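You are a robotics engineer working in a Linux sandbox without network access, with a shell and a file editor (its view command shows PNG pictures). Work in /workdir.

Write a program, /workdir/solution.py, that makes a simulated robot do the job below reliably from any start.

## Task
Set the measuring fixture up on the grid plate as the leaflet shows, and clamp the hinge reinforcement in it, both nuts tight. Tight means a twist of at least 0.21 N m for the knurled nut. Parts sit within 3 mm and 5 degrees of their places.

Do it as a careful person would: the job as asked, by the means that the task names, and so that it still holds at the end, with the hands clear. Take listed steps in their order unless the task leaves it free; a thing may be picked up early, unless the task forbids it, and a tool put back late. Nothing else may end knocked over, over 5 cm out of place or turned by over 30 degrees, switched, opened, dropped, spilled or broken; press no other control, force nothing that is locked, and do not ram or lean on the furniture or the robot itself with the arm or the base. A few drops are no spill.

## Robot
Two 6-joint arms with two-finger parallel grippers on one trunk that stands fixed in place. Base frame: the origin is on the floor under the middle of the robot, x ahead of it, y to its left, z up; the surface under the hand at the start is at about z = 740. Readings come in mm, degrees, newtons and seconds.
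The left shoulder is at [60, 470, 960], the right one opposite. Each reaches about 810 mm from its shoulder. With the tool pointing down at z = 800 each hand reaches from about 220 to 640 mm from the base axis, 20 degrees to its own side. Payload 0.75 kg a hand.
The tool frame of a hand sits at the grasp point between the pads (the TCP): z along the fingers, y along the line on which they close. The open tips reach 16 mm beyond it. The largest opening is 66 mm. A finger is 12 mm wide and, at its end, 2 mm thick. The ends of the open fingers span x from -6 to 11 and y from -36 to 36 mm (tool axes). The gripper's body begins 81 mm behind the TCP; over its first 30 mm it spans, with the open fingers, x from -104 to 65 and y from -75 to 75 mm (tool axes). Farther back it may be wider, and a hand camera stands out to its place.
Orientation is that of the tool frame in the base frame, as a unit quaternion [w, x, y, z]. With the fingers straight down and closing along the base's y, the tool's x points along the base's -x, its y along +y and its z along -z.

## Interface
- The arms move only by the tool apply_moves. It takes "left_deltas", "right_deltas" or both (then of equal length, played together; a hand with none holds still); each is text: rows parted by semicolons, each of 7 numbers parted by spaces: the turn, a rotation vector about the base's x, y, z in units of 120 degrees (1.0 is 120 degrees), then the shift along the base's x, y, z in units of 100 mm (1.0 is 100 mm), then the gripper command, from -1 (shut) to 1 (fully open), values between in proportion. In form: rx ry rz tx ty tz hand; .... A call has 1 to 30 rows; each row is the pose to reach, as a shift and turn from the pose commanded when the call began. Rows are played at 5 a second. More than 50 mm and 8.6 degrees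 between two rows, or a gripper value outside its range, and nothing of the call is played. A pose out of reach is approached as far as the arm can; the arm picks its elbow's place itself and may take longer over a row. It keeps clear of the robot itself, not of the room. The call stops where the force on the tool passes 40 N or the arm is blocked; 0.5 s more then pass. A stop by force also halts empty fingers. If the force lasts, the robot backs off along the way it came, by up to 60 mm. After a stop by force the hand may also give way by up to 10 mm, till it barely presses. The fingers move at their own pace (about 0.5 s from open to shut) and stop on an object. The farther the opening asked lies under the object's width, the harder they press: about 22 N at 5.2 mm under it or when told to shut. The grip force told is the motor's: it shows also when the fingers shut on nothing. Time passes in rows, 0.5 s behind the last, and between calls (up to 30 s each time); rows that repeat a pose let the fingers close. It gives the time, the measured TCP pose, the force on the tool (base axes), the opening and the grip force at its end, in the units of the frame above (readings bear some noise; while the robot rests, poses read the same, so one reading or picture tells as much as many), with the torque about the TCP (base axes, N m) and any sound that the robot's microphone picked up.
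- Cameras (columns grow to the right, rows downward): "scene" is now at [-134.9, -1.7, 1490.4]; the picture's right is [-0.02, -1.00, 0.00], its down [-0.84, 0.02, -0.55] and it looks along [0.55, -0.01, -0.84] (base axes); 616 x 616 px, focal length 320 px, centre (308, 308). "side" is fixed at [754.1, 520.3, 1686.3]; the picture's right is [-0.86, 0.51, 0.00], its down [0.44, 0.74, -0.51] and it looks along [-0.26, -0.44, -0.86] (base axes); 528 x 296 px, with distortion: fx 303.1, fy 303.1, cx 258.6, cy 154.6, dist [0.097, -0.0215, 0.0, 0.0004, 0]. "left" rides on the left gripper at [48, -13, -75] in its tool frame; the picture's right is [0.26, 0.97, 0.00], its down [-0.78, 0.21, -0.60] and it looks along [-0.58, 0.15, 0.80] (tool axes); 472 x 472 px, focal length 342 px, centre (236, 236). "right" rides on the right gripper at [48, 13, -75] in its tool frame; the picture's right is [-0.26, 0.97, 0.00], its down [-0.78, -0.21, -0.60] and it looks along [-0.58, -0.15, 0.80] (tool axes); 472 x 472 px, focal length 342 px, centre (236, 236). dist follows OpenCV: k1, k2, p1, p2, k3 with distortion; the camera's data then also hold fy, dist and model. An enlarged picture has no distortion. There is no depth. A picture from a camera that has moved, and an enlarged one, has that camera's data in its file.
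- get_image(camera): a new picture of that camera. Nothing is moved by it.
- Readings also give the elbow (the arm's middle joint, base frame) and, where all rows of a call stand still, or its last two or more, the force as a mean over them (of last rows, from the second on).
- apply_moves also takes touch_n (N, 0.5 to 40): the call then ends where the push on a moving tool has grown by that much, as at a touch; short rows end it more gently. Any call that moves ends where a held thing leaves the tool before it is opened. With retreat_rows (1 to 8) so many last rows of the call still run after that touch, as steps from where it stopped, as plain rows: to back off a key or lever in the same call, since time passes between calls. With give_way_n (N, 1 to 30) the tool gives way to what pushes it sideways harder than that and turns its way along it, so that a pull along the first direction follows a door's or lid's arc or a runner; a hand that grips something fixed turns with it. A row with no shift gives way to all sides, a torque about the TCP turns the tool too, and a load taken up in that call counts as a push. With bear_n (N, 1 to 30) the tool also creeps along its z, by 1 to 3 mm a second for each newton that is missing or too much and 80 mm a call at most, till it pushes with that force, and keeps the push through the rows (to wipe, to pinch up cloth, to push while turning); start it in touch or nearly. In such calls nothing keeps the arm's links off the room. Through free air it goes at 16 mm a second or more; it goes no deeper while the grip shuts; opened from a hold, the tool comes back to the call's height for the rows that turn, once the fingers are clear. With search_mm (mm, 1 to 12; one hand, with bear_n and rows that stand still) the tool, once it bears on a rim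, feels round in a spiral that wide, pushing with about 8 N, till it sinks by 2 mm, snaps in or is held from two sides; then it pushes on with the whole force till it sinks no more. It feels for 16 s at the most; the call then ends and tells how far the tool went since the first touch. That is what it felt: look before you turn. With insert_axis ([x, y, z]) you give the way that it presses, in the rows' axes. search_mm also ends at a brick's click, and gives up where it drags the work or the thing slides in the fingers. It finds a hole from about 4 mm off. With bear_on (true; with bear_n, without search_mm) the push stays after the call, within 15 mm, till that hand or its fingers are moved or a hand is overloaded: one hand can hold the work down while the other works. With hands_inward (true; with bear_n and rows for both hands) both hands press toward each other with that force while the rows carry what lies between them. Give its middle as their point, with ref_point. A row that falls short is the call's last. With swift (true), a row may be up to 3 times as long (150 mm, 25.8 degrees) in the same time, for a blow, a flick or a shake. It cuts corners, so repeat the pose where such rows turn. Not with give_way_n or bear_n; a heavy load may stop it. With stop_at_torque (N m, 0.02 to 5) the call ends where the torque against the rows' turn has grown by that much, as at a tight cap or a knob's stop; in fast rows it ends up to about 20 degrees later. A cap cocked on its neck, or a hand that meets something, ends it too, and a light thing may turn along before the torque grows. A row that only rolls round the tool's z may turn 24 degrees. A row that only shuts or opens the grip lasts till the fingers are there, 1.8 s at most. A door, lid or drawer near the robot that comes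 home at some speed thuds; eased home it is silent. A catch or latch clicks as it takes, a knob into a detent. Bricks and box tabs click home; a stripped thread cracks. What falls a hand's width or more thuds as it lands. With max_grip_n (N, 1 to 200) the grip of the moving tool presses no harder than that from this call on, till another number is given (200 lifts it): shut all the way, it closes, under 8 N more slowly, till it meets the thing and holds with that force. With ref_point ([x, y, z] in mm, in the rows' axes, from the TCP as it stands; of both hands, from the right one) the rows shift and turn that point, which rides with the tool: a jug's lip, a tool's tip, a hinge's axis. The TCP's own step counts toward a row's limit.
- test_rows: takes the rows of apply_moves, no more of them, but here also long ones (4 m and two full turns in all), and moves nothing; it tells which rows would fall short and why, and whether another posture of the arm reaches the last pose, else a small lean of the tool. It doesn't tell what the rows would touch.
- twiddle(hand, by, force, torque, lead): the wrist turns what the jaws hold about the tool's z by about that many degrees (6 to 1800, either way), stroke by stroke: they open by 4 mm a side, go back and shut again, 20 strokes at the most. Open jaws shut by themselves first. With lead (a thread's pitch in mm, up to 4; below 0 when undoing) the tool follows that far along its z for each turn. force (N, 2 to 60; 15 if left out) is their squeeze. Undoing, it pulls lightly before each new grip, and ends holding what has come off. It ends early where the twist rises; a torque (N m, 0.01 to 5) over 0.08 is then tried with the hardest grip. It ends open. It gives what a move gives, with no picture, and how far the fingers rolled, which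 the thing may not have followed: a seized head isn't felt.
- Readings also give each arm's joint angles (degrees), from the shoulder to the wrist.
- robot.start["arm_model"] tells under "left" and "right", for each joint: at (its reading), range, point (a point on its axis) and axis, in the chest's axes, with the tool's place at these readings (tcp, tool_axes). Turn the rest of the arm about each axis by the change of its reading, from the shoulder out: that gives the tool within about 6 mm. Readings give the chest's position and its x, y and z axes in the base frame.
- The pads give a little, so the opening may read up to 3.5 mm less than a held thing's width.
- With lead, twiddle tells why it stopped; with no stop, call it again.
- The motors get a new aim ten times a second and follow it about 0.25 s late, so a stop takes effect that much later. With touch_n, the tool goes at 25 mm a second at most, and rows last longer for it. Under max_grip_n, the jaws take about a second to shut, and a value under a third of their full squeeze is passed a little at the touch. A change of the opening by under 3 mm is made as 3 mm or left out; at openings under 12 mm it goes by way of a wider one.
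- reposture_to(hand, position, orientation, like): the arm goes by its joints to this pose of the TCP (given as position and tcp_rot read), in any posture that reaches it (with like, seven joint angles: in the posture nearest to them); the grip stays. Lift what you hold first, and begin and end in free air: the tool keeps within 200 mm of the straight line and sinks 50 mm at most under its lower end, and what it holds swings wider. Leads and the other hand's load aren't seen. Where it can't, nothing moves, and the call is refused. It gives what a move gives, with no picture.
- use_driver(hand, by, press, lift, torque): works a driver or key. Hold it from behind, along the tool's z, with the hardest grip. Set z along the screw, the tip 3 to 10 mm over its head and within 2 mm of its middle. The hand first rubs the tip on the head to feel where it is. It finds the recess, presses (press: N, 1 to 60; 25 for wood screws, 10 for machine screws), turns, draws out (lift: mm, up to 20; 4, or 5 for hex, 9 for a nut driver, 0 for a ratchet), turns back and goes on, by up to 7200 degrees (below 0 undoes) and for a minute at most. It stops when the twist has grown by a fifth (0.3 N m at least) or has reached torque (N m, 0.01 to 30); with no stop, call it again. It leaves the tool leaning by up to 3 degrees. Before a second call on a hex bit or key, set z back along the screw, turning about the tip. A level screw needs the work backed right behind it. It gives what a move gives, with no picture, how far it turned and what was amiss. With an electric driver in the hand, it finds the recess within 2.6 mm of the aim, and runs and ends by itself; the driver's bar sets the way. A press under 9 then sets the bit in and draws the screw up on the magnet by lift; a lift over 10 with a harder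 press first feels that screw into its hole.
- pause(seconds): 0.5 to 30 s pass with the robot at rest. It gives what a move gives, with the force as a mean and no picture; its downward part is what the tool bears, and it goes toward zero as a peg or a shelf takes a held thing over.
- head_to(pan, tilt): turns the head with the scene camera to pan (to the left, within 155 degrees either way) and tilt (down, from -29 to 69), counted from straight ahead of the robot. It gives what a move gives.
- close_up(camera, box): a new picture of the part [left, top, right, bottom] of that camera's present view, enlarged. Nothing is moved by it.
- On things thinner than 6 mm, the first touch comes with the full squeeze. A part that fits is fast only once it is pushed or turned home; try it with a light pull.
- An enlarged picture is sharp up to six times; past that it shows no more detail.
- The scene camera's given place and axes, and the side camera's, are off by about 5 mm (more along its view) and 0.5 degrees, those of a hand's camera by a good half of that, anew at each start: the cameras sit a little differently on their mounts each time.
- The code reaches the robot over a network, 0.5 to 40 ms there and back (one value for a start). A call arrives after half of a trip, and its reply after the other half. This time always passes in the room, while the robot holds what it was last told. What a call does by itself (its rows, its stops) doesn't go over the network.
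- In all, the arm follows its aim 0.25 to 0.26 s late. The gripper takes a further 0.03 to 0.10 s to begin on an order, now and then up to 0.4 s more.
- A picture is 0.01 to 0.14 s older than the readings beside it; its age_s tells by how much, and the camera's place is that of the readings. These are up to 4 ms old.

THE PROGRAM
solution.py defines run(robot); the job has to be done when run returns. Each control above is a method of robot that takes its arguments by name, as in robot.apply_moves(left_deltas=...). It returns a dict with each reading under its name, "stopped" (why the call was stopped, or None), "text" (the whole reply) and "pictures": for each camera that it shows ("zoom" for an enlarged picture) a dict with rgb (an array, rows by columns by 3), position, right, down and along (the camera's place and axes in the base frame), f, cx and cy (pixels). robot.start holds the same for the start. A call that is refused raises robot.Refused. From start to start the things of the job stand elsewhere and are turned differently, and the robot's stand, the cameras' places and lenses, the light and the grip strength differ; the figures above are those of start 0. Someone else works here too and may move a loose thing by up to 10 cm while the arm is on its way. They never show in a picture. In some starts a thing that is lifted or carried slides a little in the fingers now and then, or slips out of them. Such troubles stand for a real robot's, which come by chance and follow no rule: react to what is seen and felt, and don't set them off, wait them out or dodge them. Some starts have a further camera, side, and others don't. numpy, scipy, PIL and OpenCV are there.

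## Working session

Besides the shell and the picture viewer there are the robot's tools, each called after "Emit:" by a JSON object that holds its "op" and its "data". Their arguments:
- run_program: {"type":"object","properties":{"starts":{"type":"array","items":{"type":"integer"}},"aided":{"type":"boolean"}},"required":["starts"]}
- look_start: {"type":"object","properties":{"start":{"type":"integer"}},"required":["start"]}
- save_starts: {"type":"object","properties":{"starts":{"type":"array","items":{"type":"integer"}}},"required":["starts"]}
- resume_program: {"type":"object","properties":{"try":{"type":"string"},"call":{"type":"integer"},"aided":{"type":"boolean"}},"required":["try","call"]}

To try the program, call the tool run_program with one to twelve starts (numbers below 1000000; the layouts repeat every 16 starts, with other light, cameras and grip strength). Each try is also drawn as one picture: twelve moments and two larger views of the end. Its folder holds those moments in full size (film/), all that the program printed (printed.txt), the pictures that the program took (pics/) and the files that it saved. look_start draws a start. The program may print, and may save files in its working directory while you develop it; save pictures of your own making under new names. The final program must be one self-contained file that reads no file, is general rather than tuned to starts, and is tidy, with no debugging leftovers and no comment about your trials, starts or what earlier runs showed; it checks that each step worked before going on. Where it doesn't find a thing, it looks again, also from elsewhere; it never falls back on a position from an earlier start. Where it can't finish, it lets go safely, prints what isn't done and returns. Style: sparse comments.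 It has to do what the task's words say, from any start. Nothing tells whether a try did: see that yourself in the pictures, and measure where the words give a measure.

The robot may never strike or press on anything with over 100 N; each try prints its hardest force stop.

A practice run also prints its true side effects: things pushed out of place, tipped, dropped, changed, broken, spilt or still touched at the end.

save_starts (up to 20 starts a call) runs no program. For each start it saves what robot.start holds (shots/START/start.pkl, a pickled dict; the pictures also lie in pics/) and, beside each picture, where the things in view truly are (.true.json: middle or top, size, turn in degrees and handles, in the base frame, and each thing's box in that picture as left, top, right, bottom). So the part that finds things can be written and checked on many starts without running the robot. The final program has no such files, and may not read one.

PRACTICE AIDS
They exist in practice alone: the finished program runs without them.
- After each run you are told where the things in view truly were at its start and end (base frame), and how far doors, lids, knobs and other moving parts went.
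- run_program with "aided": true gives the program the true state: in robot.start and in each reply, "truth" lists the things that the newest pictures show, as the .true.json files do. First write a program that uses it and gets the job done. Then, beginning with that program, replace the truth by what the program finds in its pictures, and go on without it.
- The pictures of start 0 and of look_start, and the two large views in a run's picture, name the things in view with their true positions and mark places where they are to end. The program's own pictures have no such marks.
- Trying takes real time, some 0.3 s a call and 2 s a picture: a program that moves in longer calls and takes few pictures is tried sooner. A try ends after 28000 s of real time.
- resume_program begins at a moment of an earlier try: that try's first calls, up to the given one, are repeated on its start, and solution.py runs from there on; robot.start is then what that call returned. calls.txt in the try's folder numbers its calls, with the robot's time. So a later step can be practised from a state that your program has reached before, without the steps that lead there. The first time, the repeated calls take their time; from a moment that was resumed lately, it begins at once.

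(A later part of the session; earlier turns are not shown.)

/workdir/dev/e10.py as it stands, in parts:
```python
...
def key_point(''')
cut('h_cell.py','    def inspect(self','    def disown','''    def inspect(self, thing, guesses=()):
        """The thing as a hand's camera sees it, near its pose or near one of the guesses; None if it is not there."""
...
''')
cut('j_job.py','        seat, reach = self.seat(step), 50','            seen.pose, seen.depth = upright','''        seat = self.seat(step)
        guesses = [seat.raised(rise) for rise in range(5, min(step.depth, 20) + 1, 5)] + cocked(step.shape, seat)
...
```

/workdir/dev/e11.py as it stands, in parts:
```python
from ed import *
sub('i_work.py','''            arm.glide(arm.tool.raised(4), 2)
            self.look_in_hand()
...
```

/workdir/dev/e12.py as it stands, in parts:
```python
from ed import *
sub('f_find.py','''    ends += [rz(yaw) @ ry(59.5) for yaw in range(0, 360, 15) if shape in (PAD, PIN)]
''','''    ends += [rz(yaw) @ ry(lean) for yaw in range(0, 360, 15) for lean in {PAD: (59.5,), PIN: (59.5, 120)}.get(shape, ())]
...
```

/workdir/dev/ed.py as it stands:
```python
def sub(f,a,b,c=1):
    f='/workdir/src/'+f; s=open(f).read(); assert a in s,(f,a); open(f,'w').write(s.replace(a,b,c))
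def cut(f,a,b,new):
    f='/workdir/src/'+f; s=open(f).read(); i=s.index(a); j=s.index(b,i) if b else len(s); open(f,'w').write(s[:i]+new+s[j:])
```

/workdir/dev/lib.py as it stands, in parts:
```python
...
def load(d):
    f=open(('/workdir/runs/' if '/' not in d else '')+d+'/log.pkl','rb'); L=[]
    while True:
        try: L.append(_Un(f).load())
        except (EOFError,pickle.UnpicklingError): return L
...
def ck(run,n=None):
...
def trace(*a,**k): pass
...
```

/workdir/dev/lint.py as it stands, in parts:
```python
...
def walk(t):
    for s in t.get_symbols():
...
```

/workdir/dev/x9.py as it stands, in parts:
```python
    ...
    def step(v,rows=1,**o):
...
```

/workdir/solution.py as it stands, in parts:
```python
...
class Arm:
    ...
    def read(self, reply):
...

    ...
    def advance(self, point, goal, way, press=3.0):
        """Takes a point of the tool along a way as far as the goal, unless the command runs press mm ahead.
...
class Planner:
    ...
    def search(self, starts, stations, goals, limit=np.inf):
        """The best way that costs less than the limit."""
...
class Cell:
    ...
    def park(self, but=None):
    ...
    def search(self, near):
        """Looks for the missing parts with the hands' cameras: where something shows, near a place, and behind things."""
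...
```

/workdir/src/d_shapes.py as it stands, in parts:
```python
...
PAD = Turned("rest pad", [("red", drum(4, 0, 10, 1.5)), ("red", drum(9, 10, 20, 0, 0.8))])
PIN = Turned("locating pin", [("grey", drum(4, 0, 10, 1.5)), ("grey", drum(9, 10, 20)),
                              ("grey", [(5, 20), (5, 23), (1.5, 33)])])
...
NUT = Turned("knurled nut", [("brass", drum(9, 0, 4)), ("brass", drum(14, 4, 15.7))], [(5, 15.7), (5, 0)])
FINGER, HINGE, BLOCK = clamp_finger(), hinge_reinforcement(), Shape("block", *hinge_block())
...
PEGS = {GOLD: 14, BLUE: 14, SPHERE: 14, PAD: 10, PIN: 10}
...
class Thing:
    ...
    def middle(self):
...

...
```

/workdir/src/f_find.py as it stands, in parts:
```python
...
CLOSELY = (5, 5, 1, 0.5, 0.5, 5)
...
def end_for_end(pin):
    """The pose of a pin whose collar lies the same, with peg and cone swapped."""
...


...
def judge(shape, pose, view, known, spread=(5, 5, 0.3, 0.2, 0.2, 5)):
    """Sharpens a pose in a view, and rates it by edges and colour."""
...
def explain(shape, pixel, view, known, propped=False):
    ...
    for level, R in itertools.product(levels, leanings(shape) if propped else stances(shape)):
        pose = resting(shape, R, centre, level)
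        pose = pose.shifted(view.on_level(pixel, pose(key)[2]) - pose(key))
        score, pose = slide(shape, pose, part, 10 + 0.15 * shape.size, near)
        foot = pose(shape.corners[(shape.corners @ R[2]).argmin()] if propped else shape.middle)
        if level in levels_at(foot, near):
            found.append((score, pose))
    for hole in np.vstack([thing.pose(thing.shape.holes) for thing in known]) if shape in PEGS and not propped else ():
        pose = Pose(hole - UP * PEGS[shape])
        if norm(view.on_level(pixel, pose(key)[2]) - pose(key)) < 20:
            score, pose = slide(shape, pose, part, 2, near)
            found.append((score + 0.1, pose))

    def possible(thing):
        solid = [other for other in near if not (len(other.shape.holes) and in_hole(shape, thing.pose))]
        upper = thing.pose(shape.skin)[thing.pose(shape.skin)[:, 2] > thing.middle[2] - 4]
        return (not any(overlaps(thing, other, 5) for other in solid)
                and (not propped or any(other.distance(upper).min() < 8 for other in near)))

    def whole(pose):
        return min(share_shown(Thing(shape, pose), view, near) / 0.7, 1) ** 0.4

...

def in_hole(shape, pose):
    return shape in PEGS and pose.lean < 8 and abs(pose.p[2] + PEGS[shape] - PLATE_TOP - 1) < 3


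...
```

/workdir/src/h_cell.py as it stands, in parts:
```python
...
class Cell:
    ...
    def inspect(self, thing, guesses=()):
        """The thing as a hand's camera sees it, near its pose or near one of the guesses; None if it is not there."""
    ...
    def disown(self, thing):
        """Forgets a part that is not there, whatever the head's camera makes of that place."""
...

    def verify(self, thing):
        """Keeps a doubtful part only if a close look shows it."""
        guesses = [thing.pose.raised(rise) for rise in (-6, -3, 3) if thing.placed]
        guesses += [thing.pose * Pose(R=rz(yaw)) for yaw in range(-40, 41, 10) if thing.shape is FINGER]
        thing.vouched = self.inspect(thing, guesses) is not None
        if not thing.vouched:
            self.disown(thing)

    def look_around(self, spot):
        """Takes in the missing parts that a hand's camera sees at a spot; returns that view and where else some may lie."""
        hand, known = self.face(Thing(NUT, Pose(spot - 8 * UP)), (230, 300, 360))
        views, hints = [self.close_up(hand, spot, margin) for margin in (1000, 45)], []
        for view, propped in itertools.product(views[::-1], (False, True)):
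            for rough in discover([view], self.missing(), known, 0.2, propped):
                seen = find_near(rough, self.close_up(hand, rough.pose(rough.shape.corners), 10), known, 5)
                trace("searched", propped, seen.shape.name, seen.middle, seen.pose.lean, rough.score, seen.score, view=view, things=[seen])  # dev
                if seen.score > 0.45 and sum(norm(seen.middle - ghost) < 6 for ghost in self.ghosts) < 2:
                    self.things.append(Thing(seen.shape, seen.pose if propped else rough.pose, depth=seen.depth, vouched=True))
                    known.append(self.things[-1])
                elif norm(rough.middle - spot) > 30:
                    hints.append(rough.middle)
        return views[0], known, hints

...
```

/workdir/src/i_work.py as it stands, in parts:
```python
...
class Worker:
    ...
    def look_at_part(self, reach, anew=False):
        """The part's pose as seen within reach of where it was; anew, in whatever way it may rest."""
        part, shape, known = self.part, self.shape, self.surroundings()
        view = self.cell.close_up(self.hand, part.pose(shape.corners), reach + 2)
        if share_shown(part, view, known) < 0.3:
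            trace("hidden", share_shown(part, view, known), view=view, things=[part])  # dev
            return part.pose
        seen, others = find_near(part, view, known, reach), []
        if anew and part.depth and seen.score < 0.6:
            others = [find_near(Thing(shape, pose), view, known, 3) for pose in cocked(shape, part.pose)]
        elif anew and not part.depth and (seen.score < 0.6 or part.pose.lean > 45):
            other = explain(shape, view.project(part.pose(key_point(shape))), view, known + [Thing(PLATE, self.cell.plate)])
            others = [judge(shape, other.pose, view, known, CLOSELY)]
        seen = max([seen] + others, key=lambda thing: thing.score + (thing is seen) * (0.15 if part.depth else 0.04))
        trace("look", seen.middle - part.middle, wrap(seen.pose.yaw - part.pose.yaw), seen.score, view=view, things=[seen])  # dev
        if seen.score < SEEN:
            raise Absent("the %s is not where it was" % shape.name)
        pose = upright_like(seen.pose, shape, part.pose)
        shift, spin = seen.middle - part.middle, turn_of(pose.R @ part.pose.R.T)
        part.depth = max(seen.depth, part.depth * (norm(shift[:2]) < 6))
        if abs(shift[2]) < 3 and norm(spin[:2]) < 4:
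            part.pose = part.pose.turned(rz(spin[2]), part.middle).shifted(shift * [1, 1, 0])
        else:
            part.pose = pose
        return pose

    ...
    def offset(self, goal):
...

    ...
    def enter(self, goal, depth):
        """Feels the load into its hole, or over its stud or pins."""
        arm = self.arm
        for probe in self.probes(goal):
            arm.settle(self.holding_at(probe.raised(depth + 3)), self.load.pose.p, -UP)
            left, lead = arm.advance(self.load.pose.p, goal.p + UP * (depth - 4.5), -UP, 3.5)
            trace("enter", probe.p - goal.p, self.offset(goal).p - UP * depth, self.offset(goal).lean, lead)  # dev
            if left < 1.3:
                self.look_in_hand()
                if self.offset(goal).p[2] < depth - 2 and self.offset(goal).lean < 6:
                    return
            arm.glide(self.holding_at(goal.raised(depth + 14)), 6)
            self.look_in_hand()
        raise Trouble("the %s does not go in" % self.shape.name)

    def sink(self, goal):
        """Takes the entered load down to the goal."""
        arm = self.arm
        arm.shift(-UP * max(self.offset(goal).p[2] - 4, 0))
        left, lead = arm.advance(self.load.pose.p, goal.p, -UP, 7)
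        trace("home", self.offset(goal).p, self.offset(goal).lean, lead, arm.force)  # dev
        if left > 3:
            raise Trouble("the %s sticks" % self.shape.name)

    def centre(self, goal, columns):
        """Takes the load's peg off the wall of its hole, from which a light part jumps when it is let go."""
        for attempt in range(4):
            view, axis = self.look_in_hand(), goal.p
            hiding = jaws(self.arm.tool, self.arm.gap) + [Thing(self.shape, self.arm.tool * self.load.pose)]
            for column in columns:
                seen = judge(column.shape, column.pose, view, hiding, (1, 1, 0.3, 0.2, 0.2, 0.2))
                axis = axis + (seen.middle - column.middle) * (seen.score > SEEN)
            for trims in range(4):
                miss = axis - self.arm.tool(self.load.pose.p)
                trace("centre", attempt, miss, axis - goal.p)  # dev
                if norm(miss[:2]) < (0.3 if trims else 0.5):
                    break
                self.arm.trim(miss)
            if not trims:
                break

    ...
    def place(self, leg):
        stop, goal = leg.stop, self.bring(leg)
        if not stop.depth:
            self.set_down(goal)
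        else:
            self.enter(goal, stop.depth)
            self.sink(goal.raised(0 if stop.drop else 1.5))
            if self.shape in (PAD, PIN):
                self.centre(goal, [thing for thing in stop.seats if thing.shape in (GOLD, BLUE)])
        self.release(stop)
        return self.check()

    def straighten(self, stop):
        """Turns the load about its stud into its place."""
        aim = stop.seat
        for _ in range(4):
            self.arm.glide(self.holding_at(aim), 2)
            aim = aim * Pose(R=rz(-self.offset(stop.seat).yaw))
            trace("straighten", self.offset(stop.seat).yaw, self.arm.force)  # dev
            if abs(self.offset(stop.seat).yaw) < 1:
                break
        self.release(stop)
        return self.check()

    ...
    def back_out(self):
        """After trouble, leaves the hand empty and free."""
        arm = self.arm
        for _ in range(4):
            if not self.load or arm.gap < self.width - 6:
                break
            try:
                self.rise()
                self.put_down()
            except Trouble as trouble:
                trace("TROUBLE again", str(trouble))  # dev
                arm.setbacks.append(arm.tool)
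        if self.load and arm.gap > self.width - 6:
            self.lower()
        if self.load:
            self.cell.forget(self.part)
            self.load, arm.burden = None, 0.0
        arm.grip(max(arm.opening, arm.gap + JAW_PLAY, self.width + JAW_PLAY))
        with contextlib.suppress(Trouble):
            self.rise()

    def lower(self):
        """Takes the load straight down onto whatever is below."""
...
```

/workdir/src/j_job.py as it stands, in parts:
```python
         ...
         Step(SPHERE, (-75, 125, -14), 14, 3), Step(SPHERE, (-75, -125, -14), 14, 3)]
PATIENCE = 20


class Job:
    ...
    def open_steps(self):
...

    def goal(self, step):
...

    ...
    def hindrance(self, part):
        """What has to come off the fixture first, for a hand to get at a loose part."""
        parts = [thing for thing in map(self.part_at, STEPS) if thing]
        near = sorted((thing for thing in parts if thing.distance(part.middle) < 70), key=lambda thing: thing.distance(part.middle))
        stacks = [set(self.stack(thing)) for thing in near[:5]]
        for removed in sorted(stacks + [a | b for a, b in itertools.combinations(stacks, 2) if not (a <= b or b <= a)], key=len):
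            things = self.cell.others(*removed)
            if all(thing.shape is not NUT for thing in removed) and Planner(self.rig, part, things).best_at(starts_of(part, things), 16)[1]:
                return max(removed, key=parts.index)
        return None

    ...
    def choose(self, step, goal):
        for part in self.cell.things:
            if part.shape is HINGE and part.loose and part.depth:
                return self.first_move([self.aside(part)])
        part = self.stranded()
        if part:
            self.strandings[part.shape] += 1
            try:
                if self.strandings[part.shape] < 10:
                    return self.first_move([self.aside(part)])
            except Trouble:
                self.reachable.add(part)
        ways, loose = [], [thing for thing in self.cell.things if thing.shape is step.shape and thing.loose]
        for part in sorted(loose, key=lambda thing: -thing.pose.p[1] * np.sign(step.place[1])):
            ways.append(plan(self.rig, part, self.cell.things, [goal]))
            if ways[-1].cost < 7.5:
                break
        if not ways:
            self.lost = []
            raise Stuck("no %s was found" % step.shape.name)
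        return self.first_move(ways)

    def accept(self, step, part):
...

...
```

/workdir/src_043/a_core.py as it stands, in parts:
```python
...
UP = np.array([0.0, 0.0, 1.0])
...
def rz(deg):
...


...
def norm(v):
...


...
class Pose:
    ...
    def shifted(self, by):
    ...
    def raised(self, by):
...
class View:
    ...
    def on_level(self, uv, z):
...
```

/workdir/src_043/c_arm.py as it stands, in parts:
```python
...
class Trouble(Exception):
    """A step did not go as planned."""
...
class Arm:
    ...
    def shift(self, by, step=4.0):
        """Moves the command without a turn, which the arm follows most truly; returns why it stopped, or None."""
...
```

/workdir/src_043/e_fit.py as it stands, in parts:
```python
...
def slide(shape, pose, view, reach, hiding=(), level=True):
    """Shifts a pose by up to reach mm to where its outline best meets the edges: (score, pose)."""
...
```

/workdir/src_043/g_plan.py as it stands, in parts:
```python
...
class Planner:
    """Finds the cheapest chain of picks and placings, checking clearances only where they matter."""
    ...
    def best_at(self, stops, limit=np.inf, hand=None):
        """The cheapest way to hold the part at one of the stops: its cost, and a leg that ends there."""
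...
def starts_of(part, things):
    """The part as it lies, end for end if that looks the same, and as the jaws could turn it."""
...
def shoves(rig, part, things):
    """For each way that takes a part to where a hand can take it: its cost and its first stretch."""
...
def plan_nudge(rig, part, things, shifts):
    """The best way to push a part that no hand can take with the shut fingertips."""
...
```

```bash
cd /workdir/dev && cat > e13.py <<'E'
from ed import *
sub('f_find.py','''        pose = Pose(hole - UP * PEGS[shape])
        if norm(view.on_level(pixel, pose(key)[2]) - pose(key)) < 20:
            score, pose = slide(shape, pose, part, 2, near)
            found.append((score + 0.1, pose))
''','''        pose = Pose(hole - UP * PEGS[shape])
        if norm(view.on_level(pixel, pose(key)[2]) - pose(key)) < 20:
            for bonus, start in [(0.1, pose)] + [(0.0, end_for_end(pose))] * (shape is PIN):
                score, moved = slide(shape, start, part, 2, near)
                found.append((score + bonus, moved))
''')
sub('f_find.py','''def in_hole(shape, pose):
''','''def in_hole(shape, pose):
    pose = end_for_end(pose) if shape is PIN and pose.lean > 90 else pose
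''')
sub('i_work.py','''        seen = max([seen] + others, key=lambda thing: thing.score + (thing is seen) * (0.15 if part.depth else 0.04))
''','''        seen = max([seen] + others, key=lambda thing: thing.score + (thing is seen) * (0.15 if part.depth else 0.04))
        if anew and shape is PIN:
            other = judge(shape, end_for_end(seen.pose), view, known, CLOSELY)
            seen = other if other.score > max(seen.score + 0.1, 0.5) else seen
''')
sub('i_work.py','''    def sink(self, goal):
        """Takes the entered load down to the goal."""''','''    def sink(self, goal, press):
        """Takes the entered load down to the goal."""''')
sub('i_work.py','''goal.p, -UP, 7)
        trace("home"''','''goal.p, -UP, press)
        trace("home"''')
sub('i_work.py','''            raise Trouble("the %s sticks" % self.shape.name)
''','''            raise Trouble("the %s sticks" % self.shape.name)
        if lead > press:
            arm.shift(UP * lead)
''')
sub('i_work.py','''            self.sink(goal.raised(0 if stop.drop else 1.5))
''','''            self.sink(goal.raised(0 if stop.drop else 1.5), 4 if self.shape in (PAD, PIN) else 7)
''')
cut('h_cell.py','    def verify(self, thing):','    def look_around','''    def verify(self, thing):
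        """Keeps a doubtful part only if a close look shows it; one that has come out of its seat is loose again."""
        guesses = [thing.pose.raised(rise) for rise in (-6, -3, 3, 7) if thing.placed]
        guesses += [thing.pose * Pose(R=rz(yaw)) for yaw in range(-40, 41, 10) if thing.shape is FINGER]
        seen = self.inspect(thing, guesses)
        thing.vouched = seen is not None and (seen.score > 0.38 or not thing.placed)
        if not thing.vouched:
            self.disown(thing)
        elif thing.placed and thing.shape in PEGS and seen.middle[2] > thing.middle[2] + 4:
            thing.pose, thing.placed = seen.pose, False

''')
sub('j_job.py','''            if all(thing.shape is not NUT for thing in removed) and Planner(self.rig, part, things).best_at(starts_of(part, things), 16)[1]:
                return max(removed, key=parts.index)
''','''            if all(thing.shape is not NUT for thing in removed) and movable(self.rig, part, things):
                return max(removed, key=parts.index)
''')
open('/workdir/src/g_plan.py','a').write('''

def movable(rig, part, things):
    """Whether a hand can take a part, or push it to where it can be taken."""
    return bool(Planner(rig, part, things).best_at(starts_of(part, things), 16)[1]
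                or plan_nudge(rig, part, things, shoves(rig, part, things)).legs)
''')
E
python3 e13.py; cat > q6.py <<'E'
from lib import *
import lib,time
lib.trace=lambda *a,**k:print('  ',*a)
job=ck('046_start19',727); cell=job.cell; cell.verify=lambda t:None
part=[t for t in cell.things if t.shape is PIN and t.loose][0]
for k in range(5):
    t=time.time(); step=job.open_steps()[0]
    p,leg=job.choose(step,job.goal(step)); job.reachable.discard(p)
    print(step.shape.name,'->',p.shape.name,np.round(p.middle),leg.stop.pose.p.round(),leg.stop.shove,time.time()-t)
    if leg.hold is None: p.pose=p.pose.shifted(leg.stop.shove*.85)
    else: p.pose,p.depth=leg.stop.seat,leg.stop.depth+leg.stop.drop
    if leg.stop.drop: job.accept(step,p)
E
python3 q6.py; for r in 046_19:591,593; do :; done; grep -h " inspect " ../runs/04[136]_*/trace.txt | grep -v -E "clamp finger|locating pin" | awk '{print $4,$5,$NF}' | sort | uniq -c | sort -k2,3 -k4n | awk '{printf "%s %s:%s  ",$2,$3,$4}'
```

```text
   ===== hindrance locating pin rest pad [ 556.68 -153.12  810.  ]
   ===== rest pad 7.44898108497083 [('right', 20)] 0.0
locating pin -> rest pad [ 557. -153.  810.] [355.   0. 740.] None 21.367798566818237
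   ===== hindrance locating pin blue column [ 556.68 -153.12  778.  ]
   ===== blue column 6.709074961786938 [('right', 25)] 0.0
rest pad -> blue column [ 557. -153.  778.] [330. 100. 740.] None 14.76256775856018
   ===== shove locating pin 4.606098329311835 locating pin [ -0. -72.   0.]
blue column -> locating pin [ 585. -118.  769.] [ 593. -133.  769.] [ -0. -72.   0.] 7.048883676528931
   ===== blue column 0.689918714409543 [('right', 25)] 0.0
blue column -> blue column [330. 100. 772.] [ 557. -153.  749.] None 0.23612666130065918
   ===== rest pad 1.288974874762891 [('right', 20)] 0.0
rest pad -> rest pad [355.   0. 750.] [ 557. -153.  803.] None 0.08855915069580078
blue column:0.06  blue column:0.08  blue column:0.10  blue column:0.74  gold column:0.08  gold column:0.09  gold column:0.53  hinge reinforcement:0.06  hinge reinforcement:0.08  hinge reinforcement:0.09  hinge reinforcement:0.13  hinge reinforcement:0.14  hinge reinforcement:0.54  hinge reinforcement:0.56  hinge reinforcement:0.59  hinge reinforcement:0.60  knurled nut:0.05  knurled nut:0.61  reference sphere:0.58  reference sphere:0.69  reference sphere:0.70  reference sphere:0.72  reference sphere:0.77  rest pad:0.16  rest pad:0.17  rest pad:0.18  rest pad:0.19  rest pad:0.20  rest pad:0.21  rest pad:0.22  rest pad:0.27  rest pad:0.29  rest pad:0.39  white spacer:0.01  white spacer:0.75  white spacer:0.77  
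```

```bash
cd /workdir && sed -i 's/seen.score > 0.38 or not thing.placed/seen.score > 0.42 or not thing.placed/' src/h_cell.py && cat src/a_core.py && sed -n 1,130p src/d_shapes.py
```

```text
"""Sets up the measuring fixture on the grid plate and clamps the hinge reinforcement in it."""
import collections
import contextlib
import copy
import functools
import itertools
from dataclasses import dataclass

import cv2
import numpy as np
from scipy.optimize import least_squares
from scipy.spatial import ConvexHull
from scipy.spatial.transform import Rotation

cv2.setNumThreads(1)

# ---------------------------------------------------------------- geometry (mm, degrees)

UP = np.array([0.0, 0.0, 1.0])
DOWN = np.diag([-1.0, 1.0, -1.0])
TABLE = 740.0


def rx(deg):
    c, s = np.cos(np.radians(deg)), np.sin(np.radians(deg))
    return np.array([[1, 0, 0], [0, c, -s], [0, s, c]])


def ry(deg):
    c, s = np.cos(np.radians(deg)), np.sin(np.radians(deg))
    return np.array([[c, 0, s], [0, 1, 0], [-s, 0, c]])


def rz(deg):
    c, s = np.cos(np.radians(deg)), np.sin(np.radians(deg))
    return np.array([[c, -s, 0], [s, c, 0], [0, 0, 1]])


def turn(vector):
    return cv2.Rodrigues(np.radians(np.asarray(vector, float)))[0]


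def turn_of(R):
    return Rotation.from_matrix(R).as_rotvec(degrees=True)


def norm(v):
    return np.linalg.norm(v, axis=-1)


def unit(v):
    return v / np.maximum(norm(v), 1e-9)[..., None]


def across(v, way):
    return v - (v @ way) * way


def wrap(deg):
    return (deg + 180) % 360 - 180


def heading(v):
    return np.degrees(np.arctan2(v[1], v[0]))


def between(a, b):
    """The shortest turn that takes direction a to direction b."""
    axis = np.cross(a, b)
    return turn(unit(axis) * np.degrees(np.arctan2(norm(axis), a @ b)))


def orthonormal(M):
    u, _, v = np.linalg.svd(M)
    return u @ v


class Pose:
    def __init__(self, p=(0, 0, 0), R=None):
        self.p = np.array(p, float)
        self.R = np.eye(3) if R is None else R

    def __mul__(self, other):
        return Pose(self.p + self.R @ other.p, self.R @ other.R)

    def __call__(self, points):
        return np.asarray(points, float) @ self.R.T + self.p

    def inv(self):
        return Pose(-self.R.T @ self.p, self.R.T)

    def local(self, points):
        return (np.asarray(points, float) - self.p) @ self.R

    def shifted(self, by):
        return Pose(self.p + by, self.R)

    def raised(self, by):
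        return Pose(self.p + UP * by, self.R)

    def turned(self, R, about):
        return Pose(about + R @ (self.p - about), R @ self.R)

    def nudged(self, v):
        """Moved by a shift v[:3] and a turn v[3:], both in its own axes."""
        return self * Pose(v[:3], turn(v[3:]))

    @property
    def yaw(self):
        return heading(self.R[:, 0])

    @property
    def lean(self):
        return np.degrees(np.arccos(np.clip(self.R[2, 2], -1, 1)))


# ---------------------------------------------------------------- the arms' kinematics

SIDE = {"left": 1.0, "right": -1.0}
SHOULDER = {h: np.array([60.0, 470.0 * s, 960.0]) for h, s in SIDE.items()}
UPPER_ARM, FOREARM, HAND = np.array([59.55, 0.0, 300.0]), 300.0, 199.74
FLANGE = np.array([[0.0, 0, 1], [0, 1, 0], [-1, 0, 0]])
CAMERA = {h: Pose([48.0, -12.6 * s, -74.6],
                  orthonormal(np.array([[0.2561 * s, -0.776, -0.5764],
                                        [0.9666, 0.206 * s, 0.1524 * s],
                                        [0.0, -0.5962, 0.8028]])))
          for h, s in SIDE.items()}


def chain(hand, q):
    """The tool's pose, and a point on each joint's axis with that axis."""
    s, base = SIDE[hand], SHOULDER[hand]
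    R1 = rz(-s * q[0])
    R2 = R1 @ ry(q[1])
    R3 = R2 @ ry(q[2] - 90)
    R4 = R3 @ rx(-s * q[3])
    R5 = R4 @ ry(q[4])
    elbow = base + R2 @ UPPER_ARM
    wrist = elbow + FOREARM * R3[:, 0]
    tool = Pose(wrist + HAND * R5[:, 0], R5 @ rx(-s * q[5]) @ FLANGE)
    axes = np.array([-s * UP, R1[:, 1], R1[:, 1], -s * R3[:, 0], R4[:, 1], -s * R5[:, 0]])
    return tool, np.array([base, base, elbow, elbow, wrist, wrist]), axes


def fk(hand, q):
    return chain(hand, q)[0]


def ik(hand, p, R):
    """Joint angles, elbow up and wrist bent down, for one or many poses; out of reach the arm is straight."""
    s, w = SIDE[hand], p - HAND * R[..., 2] - SHOULDER[hand]
    a, offset = norm(UPPER_ARM), np.arctan2(UPPER_ARM[0], UPPER_ARM[2])
    c = np.clip(((w * w).sum(-1) - a * a - FOREARM ** 2) / (2 * a * FOREARM), -1, 1)
    q1, q3 = np.arctan2(w[..., 1], w[..., 0]), np.arccos(c) + offset
    q2 = np.arctan2(norm(w[..., :2]), w[..., 2]) - np.arctan2(FOREARM * np.sqrt(1 - c * c), a + FOREARM * c) - offset
    rise = q2 + q3
    forward = np.stack([np.cos(q1) * np.sin(rise), np.sin(q1) * np.sin(rise), np.cos(rise)], -1)
    aside = np.stack([-np.sin(q1), np.cos(q1), 0 * q1], -1)
    M = np.stack([forward, aside, np.cross(forward, aside)], -2) @ R @ FLANGE.T
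    return np.degrees(np.stack([-s * q1, q2, q3, -s * np.arctan2(M[..., 1, 0], -M[..., 2, 0]),
                                np.arccos(np.clip(M[..., 0, 0], -1, 1)), -s * np.arctan2(M[..., 0, 1], M[..., 0, 2])], -1))


def jacobian(hand, q):
    """Shift (mm) and turn (degrees) of the tool for one degree of each joint."""
    tool, points, axes = chain(hand, q)
    return np.vstack([np.radians(np.cross(axes, tool.p - points)).T, axes.T])


def gravity_torques(hand, q):
    tool, points, axes = chain(hand, q)
    base, elbow, wrist = points[0], points[2], points[4]
    x, z = tool.R[:, 0], tool.R[:, 2]
    centres = np.array([base + 0.73 * (elbow - base), elbow + 0.35 * (wrist - elbow),
                        elbow + 0.84 * (wrist - elbow), wrist + 47 * z,
                        wrist + 95 * z - 34 * x, wrist + 150 * z])
    masses = np.array([0.79, 0.32, 0.41, 0.115, 0.42, 0.17])
    carried = np.array([1, 2, 3, 4, 5, 5])[None, :] >= np.arange(6)[:, None]
    levers = ((centres[None] - points[:, None]) * (carried * masses)[..., None]).sum(1)
    return (np.cross(levers, -0.00981 * UP) * axes).sum(1)


def read_pose(reply, hand):
    w, x, y, z = reply[hand + "_tcp_rot"]
    return Pose(reply[hand + "_position"], Rotation.from_quat([x, y, z, w]).as_matrix())


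def read_joints(reply, hand):
    """The joint readings, sharpened by the finer reading of the tool's place."""
    q = np.delete(np.array(reply[hand + "_joint angles"], float), 2)
    seen, have = read_pose(reply, hand), fk(hand, q)
    miss = np.r_[seen.p - have.p, turn_of(seen.R @ have.R.T)]
    weights = 1 / np.array([0.1, 0.1, 0.1, 0.05, 0.05, 0.05])
    A = np.vstack([jacobian(hand, q) * weights[:, None], np.eye(6) / 0.05])
    return q + np.linalg.lstsq(A, np.r_[miss * weights, np.zeros(6)], rcond=None)[0]


def tool_axes(azimuth, tilt):
    """Fingers down, then tipped by tilt toward the azimuth; they close level."""
    return rz(azimuth) @ ry(-tilt) @ DOWN


def azimuth_from(hand, point):
    return heading(np.asarray(point) - SHOULDER[hand])


# ---------------------------------------------------------------- pictures

class View:
    """A picture with the pose of its camera (x right, y down, z along)."""

    def __init__(self, picture):
        self.rgb = np.asarray(picture["rgb"])[..., :3]
        self.f = float(picture["f"])
        self.centre = np.array([picture["cx"], picture["cy"]], float) - 0.5
        self.size = np.array(self.rgb.shape[1::-1])
        axes = np.column_stack([picture["right"], picture["down"], picture["along"]])
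        self.pose = Pose(picture["position"], orthonormal(axes))

    def project(self, points, pose=None):
        X = (pose or self.pose).local(points)
        return self.centre + self.f * X[..., :2] / np.maximum(X[..., 2:], 1.0)

    def rays(self, uv):
        xy = (np.asarray(uv, float) - self.centre) / self.f
        return np.concatenate([xy, np.ones_like(xy[..., :1])], -1) @ self.pose.R.T

    def on_level(self, uv, z):
        d = self.rays(uv)
        return self.pose.p + d * ((z - self.pose.p[2]) / np.minimum(d[..., 2], -1e-6))[..., None]

    def inside(self, uv, margin=0):
        return ((uv >= margin) & (uv <= self.size - 1 - margin)).all(-1)


def sample(image, uv):
    flat = np.asarray(uv, np.float32).reshape(-1, uv.shape[-2], 2)
    values = cv2.remap(image, flat, None, cv2.INTER_LINEAR, borderMode=cv2.BORDER_REPLICATE)
    return values.reshape(uv.shape[:-1] + image.shape[2:])


# ---------------------------------------------------------------- the shapes of things

def circle(radius, centre=(0, 0, 0), count=24, start=0.0, end=360.0):
    a = np.radians(np.linspace(start, end, count + 1))
    return np.column_stack([radius * np.cos(a), radius * np.sin(a), 0 * a]) + centre


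def box(xs, ys, zs):
    return np.array(list(itertools.product(xs, ys, zs)), float)


def loop(*corners):
    return np.array(corners + corners[:1], float)


def along(line, step):
    """Evenly spaced points on a polyline, and its direction at each."""
    ends = np.r_[0, np.cumsum(norm(np.diff(line, axis=0)))]
    count = max(1, round(ends[-1] / step))
    at = (np.arange(count) + 0.5) * ends[-1] / count
    points = np.column_stack([np.interp(at, ends, column) for column in line.T])
    return points, unit(np.diff(line, axis=0))[np.searchsorted(ends, at) - 1]


class Solid:
    """The convex hull of some corners."""

    def __init__(self, corners, colour="grey"):
        hull = ConvexHull(corners)
        planes = np.unique(hull.equations.round(4), axis=0)
        self.normals, self.offsets = planes[:, :3].T, planes[:, 3]
        self.corners, self.colour = hull.points[hull.vertices], colour
        self.facets = hull.points[hull.simplices]

    def distance(self, points):
        return (points @ self.normals + self.offsets).max(-1)

    def blocks(self, points, eye, grow):
        start = points @ self.normals + self.offsets - grow
        slope = eye @ self.normals + self.offsets - grow - start
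        crossing = -start / np.where(abs(slope) < 1e-9, 1e-9, slope)
        return np.where(slope < 0, crossing, 0).max(1).clip(0) < np.where(slope >= 0, crossing, 1).min(1)

    def skin(self, step):
        """Points all over its surface, about step apart."""
        points = []
        for facet in self.facets:
            n = int(np.ceil(2 * norm(facet - np.roll(facet, 1, 0)).max() / step))
            i, j = np.triu_indices(n + 1)
            points.append(np.column_stack([i, j - i, n - j]) @ facet / n)
        points = np.vstack(points)
        points = points[np.argsort(-((points @ self.normals + self.offsets) > -0.01).sum(1), kind="stable")]
        return points[np.unique(np.floor(points / step), axis=0, return_index=True)[1]]


class Shape:
    """Convex solids with the lines that show on them; bores are (mouth, way out), holes take pegs, tops bear parts."""

    def __init__(self, name, solids, lines=(), step=1.5, bores=(), holes=(), tops=()):
        self.name, self.solids, self.step, self.tops = name, solids, step, tops
        self.bores, self.holes = bores, np.reshape(holes, (-1, 3))
        self.corners = np.vstack([solid.corners for solid in solids])
        self.middle = (self.corners.min(0) + self.corners.max(0)) / 2
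        self.size = norm(self.corners - self.middle).max()
        self.height = self.corners[:, 2].max()
        self.lines = [along(line, step) for line in lines]
        skins = [solid.skin(3 * step) for solid in solids]
        self.skin = np.vstack(skins)
        self.patches = np.vstack([0.85 * skin + 0.15 * skin.mean(0) for skin in skins])
        self.colours = np.repeat([solid.colour for solid in solids], [len(skin) for skin in skins])

    def edges(self, eye):
        """Points on its edges, their directions, and how far each can be trusted."""
        return [(points, runs, np.ones(len(points))) for points, runs in self.lines]

    def distance(self, points):
        return np.min([solid.distance(points) for solid in self.solids], axis=0)

    def blocks(self, points, eye, grow=-0.2):
        return np.any([solid.blocks(points, eye, grow) for solid in self.solids], axis=0)


class Turned(Shape):
    """A body of revolution: pieces of (colour, [(radius, height), ...]), bores of (radius, height), a ball."""

    def __init__(self, name, pieces, bores=(), ball=None):
        solids = [Solid(np.vstack([circle(r, UP * z)[1:] for r, z in profile]), colour) for colour, profile in pieces]
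        if ball:
            solids.append(Solid(np.vstack([circle(ball[0] * np.cos(a), UP * (ball[1] + ball[0] * np.sin(a)), 12)[1:]
                                           for a in np.radians(np.linspace(-80, 80, 9))]), "white"))
        super().__init__(name, solids, [circle(r, UP * z, 48) for r, z in bores], 1.0,
                         [(UP * z, UP if z else -UP) for _, z in bores])
        self.ball, self.flanks, self.rims = ball, [], []
        for _, profile in pieces:
            self.flanks += [pair for pair in zip(profile, profile[1:]) if pair[1][1] - pair[0][1] > 1.2]
            runs = unit(np.diff([(0, profile[0][1]), *profile, (0, profile[-1][1])], axis=0))
            for (r, z), pair in zip(profile, zip(runs, runs[1:])):
                points, tangents = along(circle(r, UP * z, 48), self.step)
                faces = [unit(points * [1, 1, 0]) * dz - UP * dr for dr, dz in pair]
                self.rims.append((points, tangents, faces, 0.7 if pair[0] @ pair[1] < 0.3 else 0.15))

    def edges(self, eye):
        lines = []
        for (r0, z0), (r1, z1) in self.flanks:
            cosine = (r0 + (r1 - r0) * (eye[2] - z0) / (z1 - z0)) / max(np.hypot(eye[0], eye[1]), 1e-6)
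            for side in (1, -1) if abs(cosine) < 1 else ():
                out = rz(heading(eye) + side * np.degrees(np.arccos(cosine)))[:, 0]
                lines.append(np.array([out * r0 + UP * z0, out * r1 + UP * z1]))
        if self.ball:
            radius, to_eye = self.ball[0], eye - UP * self.ball[1]
            sine = radius / norm(to_eye)
            rim = circle(radius * np.sqrt(1 - sine ** 2), UP * radius * sine, 48)
            lines.append(rim @ between(UP, unit(to_eye)).T + UP * self.ball[1])
        edges = [(points, runs, np.ones(len(points))) for points, runs in (along(line, self.step) for line in lines)]
        for points, runs, faces, crease in self.rims:
            shown = sum(((eye - points) * face).sum(1) > 0 for face in faces)
            edges.append((points[shown > 0], runs[shown > 0], np.where(shown == 1, 1.0, crease)[shown > 0]))
        return edges + [(points, runs, 0.6 * trust) for points, runs, trust in super().edges(eye)]


def drum(radius, low, high, below=0.0, above=0.0):
    """The profile of a cylinder with chamfered ends."""
    return ([(radius - below, low)] * (below > 0) + [(radius, low + below), (radius, high - above)]
            + [(radius - above, high)] * (above > 0))


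def column(name, colour, top):
    return Turned(name, [("grey", drum(5, 0, 14, 1.5)), (colour, drum(11, 14, top, 0, 0.8))], [(4.8, top)])
```

```bash
cd /workdir/dev && cat > e14.py <<'E'
from ed import *
sub('i_work.py','''            except Trouble as trouble:
                trace("TROUBLE again", str(trouble))  # dev''','''            except Trouble:
                trace("TROUBLE again", _tb.format_exc(0).strip()[-70:])  # dev''')
sub('i_work.py','''        for attempt in range(4):
            view, axis''','''        for _ in range(4):
            view, axis''')
sub('i_work.py','trace("centre", attempt, miss','trace("centre", _, miss')
sub('i_work.py','''            left, lead = arm.advance(self.load.pose.p, goal.p + UP * (depth - 4.5), -UP, 3.5)
            trace("enter", probe.p - goal.p, self.offset(goal).p - UP * depth, self.offset(goal).lean, lead)  # dev''','''            left, _ = arm.advance(self.load.pose.p, goal.p + UP * (depth - 4.5), -UP, 3.5)
            trace("enter", probe.p - goal.p, self.offset(goal).p - UP * depth, self.offset(goal).lean, _)  # dev''')
sub('j_job.py','PATIENCE = 20\n','PATIENCE = 20\nFAULTS = (Trouble, ArithmeticError, LookupError, ValueError, cv2.error)\n')
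sub('j_job.py','''            except Trouble as trouble:
                trace("TROUBLE", str(trouble))  # dev''','''            except FAULTS as trouble:
                trace("TROUBLE", str(trouble) if isinstance(trouble, Trouble) else "CRASH " + _tb.format_exc().replace("\\n", "|"))  # dev''')
sub('j_job.py','''        with contextlib.suppress(Trouble):
            if self.worker:
                self.worker.back_out()
            self.cell.park()''','''        with contextlib.suppress(*FAULTS):
            if self.worker:
                self.worker.back_out()
        with contextlib.suppress(*FAULTS):
            self.cell.park()''')
sub('j_job.py','''    except Trouble as trouble:
        job.trouble = trouble''','''    except FAULTS as trouble:
        job.trouble = trouble''')
E
python3 e14.py; cat > final.py <<'E'
"""final.py [out]: the program without its dev lines"""
import sys,glob,re
s=''.join(open(f).read() for f in sorted(glob.glob('/workdir/src/*.py')))
s=''.join(l for l in s.splitlines(True) if not l.rstrip().endswith('# dev'))
compile(s,'solution.py','exec'); assert not re.search(r'\btrace\(|checkpoint|Recorder|_tb\b',s)
open(sys.argv[1] if len(sys.argv)>1 else '/workdir/solution.py','w').write(s); print(len(s.splitlines()),'lines; longest',max(map(len,s.splitlines())))
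E
python3 final.py /tmp/final.py; python3 -m pyflakes /tmp/final.py 2>&1 | head; cat > lint2.py <<'E'
import ast,sys,re,collections
src=open(sys.argv[1]).read(); T=ast.parse(src)
words=collections.Counter(re.findall(r'[A-Za-z_]\w*',src))
for n in ast.walk(T):
    if isinstance(n,(ast.FunctionDef,ast.ClassDef)) and words[n.name]<2 and not n.name.startswith('__') and n.name!='run': print('unused def',n.name)
    if isinstance(n,ast.FunctionDef):
        st={x.id for x in ast.walk(n) if isinstance(x,ast.Name) and isinstance(x.ctx,ast.Store)}|{a.arg for a in n.args.args}
        ld={x.id for x in ast.walk(n) if isinstance(x,ast.Name) and isinstance(x.ctx,ast.Load)}
        u=st-ld-{'_','self'}
        if u: print('unused in',n.name,u)
loads={x.attr for x in ast.walk(T) if isinstance(x,ast.Attribute) and isinstance(x.ctx,ast.Load)}
print('attrs never read',{x.attr for x in ast.walk(T) if isinstance(x,ast.Attribute) and isinstance(x.ctx,ast.Store)}-loads)
for n in T.body:
    if isinstance(n,ast.Assign):
        for x in ast.walk(n):
            if isinstance(x,ast.Name) and isinstance(x.ctx,ast.Store) and x.id.isupper() and words[x.id]<2: print('unused const',x.id)
    if isinstance(n,(ast.Import,ast.ImportFrom)):
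        for a in n.names:
            if words[a.asname or a.name]<2: print('unused import',a.name)
E
python3 lint2.py /tmp/final.py; awk 'length>130' /tmp/final.py | wc -l; grep -n "#" /tmp/final.py | grep -v -- "-----" | head -20; sed -n 1,400p ../src/b_plate.py | grep -n '"""' | cut -c1-150; grep -n '"""' ../src/e_fit.py | cut -c1-150
```

```text
2837 lines; longest 141
python3.13: No module named pyflakes
unused def wrap
unused in edges {'eye'}
unused in look_in_hand {'pivot'}
attrs never read {'force', 'moment', 'squeeze'}
5
245:# In the plate's frame x points away from the robot; GRID[row, column], from the near left hole.
1042:# Log colour against the plate's grey (red over green, blue over green, brightness), and its scatter.
22:    """Centres of the round dark holes that show near these places: (which, pixels)."""
43:    """Sets the view's pose from known points; returns their misses in pixels."""
55:    """How well the printed gold and blue rings show where this plate pose puts them."""
68:    """The plate pose, within reach of near, that best explains the dark spots of a view."""
93:    """Corrects the view's pose, which may be off by so many mm, by the plate's holes.
95:    Returns the holes used, or None."""
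127:    """Square root of the information that these points give on a nudge of the view's pose."""
135:    """Where the arms and their cameras truly are, fitted together with the plate's place.
137:    For each arm: 6 joint zeros, 4 flexes, the camera's mount (6) and the arm's foot (5)."""
162:        """The readings at which the tool truly stands at this pose."""
172:        """A sighting's miss, and how the arm's values and the plate's place change it."""
189:        """Gauss-Newton with soft rejection of odd sightings; returns each sighting's miss."""
6:    """The part of a view around a point, at no more than scale pixels a mm."""
35:    """The edge points that show, their pixels and normals there, and the trust in each."""
51:    """Shifts a pose by up to reach mm to where its outline best meets the edges: (score, pose)."""
69:    """How far along each normal the nearest good edge lies (pixels), and how good it is."""
84:    """Fits a pose to the views' edges; spread is the prior's doubt along and about the axes.
86:    Returns the pose, the share of the outline that meets an edge, and the fit's covariance."""
```

```bash
cd /workdir && sed -n 83,110p src/e_fit.py; sed -n 186,207p src/b_plate.py; grep -n "refine(" src/*.py | cut -c1-140; grep -n "solve()" src/*.py; awk 'length>128 {print FILENAME": "FNR": "$0}' src/*.py | grep -v "# dev"
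```

```text
def refine(shape, pose, views, spread, hiding=(), prior=None, axes=np.eye(3), pivot=None):
    """Fits a pose to the views' edges; spread is the prior's doubt along and about the axes.

    Returns the pose, the share of the outline that meets an edge, and the fit's covariance."""
    prior, spread = prior or pose, np.array(spread, float)
    pivot = shape.middle if pivot is None else pivot
    for reach in (2.0, 1.4, 1.0, 0.7, 0.5, 0.5):
        x = np.r_[(pose(pivot) - prior(pivot)) @ axes, turn_of(pose.R @ prior.R.T) @ axes]
        H, g, met = np.diag(spread ** -2), -x / spread ** 2, []
        for view in views:
            points, uv, normals, trust = outline(shape, pose, view, hiding)
            if len(uv) < 12:
                continue
            offsets, good = nearest_edges(view, uv, normals, max(1.5, round(reach * view.scale)))
            local = view.pose.local(points)
            push = np.column_stack([normals, -(normals * local[:, :2]).sum(1) / local[:, 2]])
            push = (push * view.f / local[:, 2:]) @ view.pose.R.T
            J = np.hstack([push @ axes, np.radians(np.cross(points - pose(pivot), push)) @ axes])
            doubt = 0.35 + 0.05 * view.scale
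            soft = max(doubt, 0.5 * (reach - 0.4) * view.scale)
            weights = trust * good / (2 * doubt * (1 + (offsets / soft) ** 2)) ** 2
            H, g = H + J.T @ (weights[:, None] * J), g + J.T @ (weights * offsets)
            met.append([trust @ (good * np.exp(-(offsets / (2.2 * doubt)) ** 2)), trust.sum()])
        if not met:
            return pose, 0.0, np.diag(spread ** 2)
        step = np.linalg.solve(H, g)
        pose = pose.turned(turn(axes @ step[3:]), pose(pivot)).shifted(axes @ step[:3])
    return pose, np.divide(*np.sum(met, axis=0)), np.linalg.inv(H)
        return weight @ np.r_[miss.p, turn_of(miss.R)], weight @ J.T

    def solve(self, plate_free=True):
        """Gauss-Newton with soft rejection of odd sightings; returns each sighting's miss."""
        prior = np.r_[self.PRIOR, self.PRIOR, np.array([30, 30, 3]) if plate_free else np.full(3, 1e-5)]
        for _ in range(5):
            x = np.r_[self.values["left"], self.values["right"], 0, 0, 0]
            H, g, sizes = np.diag(prior ** -2), x / prior ** 2, []
            for sighting in self.sightings:
                own = np.r_[np.arange(21) + (0 if sighting[0] == "left" else 21), 42, 43, 44]
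                miss, J = self.linearised(*sighting)
                sizes.append(norm(miss))
                trust = min(1.0, 4 / max(sizes[-1], 1e-6))
                H[np.ix_(own, own)] += trust * J.T @ J
                g[own] += trust * J.T @ miss
            step = np.linalg.solve(H, g)
            x -= step
            self.values = {"left": x[:21], "right": x[21:42]}
            self.plate = Pose(self.plate.p + [x[42], x[43], 0], rz(x[44]) @ self.plate.R)
            if abs(step / prior).max() < 0.02:
                break
        return np.array(sizes)
src/e_fit.py:83:def refine(shape, pose, views, spread, hiding=(), prior=None, axes=np.eye(3), pivot=None):
src/f_find.py:196:    pose, score, _ = refine(shape, pose, [part], spread, near)
src/f_find.py:222:    seen = [judge(HINGE, refine(HINGE, pose, [part], (3, 3, 3, 2, 2, 2), known)[0], view, known) for pose in poses]
src/f_find.py:315:    pose, score, _ = refine(shape, pose, [part], (10, 10, 0.3, 0.1, 0.1, 3))
src/i_work.py:138:            pose, score, _ = refine(shape, pose, [chip(view, pose(shape.middle), shape.size + 4, 9)], (1.5, 1, 1.5, 1, 5, 
src/h_cell.py:107:                calibration.solve()
src/f_find.py: 268:     return max(rated, key=lambda thing: thing.score * whole(thing.pose) - 0.08 * (thing.pose.lean > 5), default=Thing(shape, Pose(), 0.0))
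src/h_cell.py: 96:         self.things = [Thing(PLATE, plate, placed=True), *(Thing(STUD, plate * Pose(top), placed=True) for top in STUDS.values()),
src/h_cell.py: 243:         spots = np.array([[x, y, levels_at((x, y), self.things)[0] + 8] for x in range(220, 861, 20) for y in range(-660, 661, 20)])
src/h_cell.py: 246:         hints = [view.on_level(pixel, PLATE_TOP) for view in self.tiles() for _, pixel, _ in seeds(view, set(self.missing()), self.things)]
src/h_cell.py: 260:                 self.covered += view.inside(view.project(spots), 30) & ~hidden(spots, view.pose.p, known) & (norm(spots - view.pose.p) < 450)
src/j_job.py: 86:         near = sorted((thing for thing in parts if thing.distance(part.middle) < 70), key=lambda thing: thing.distance(part.middle))
src/j_job.py: 88:         for removed in sorted(stacks + [a | b for a, b in itertools.combinations(stacks, 2) if not (a <= b or b <= a)], key=len):
```

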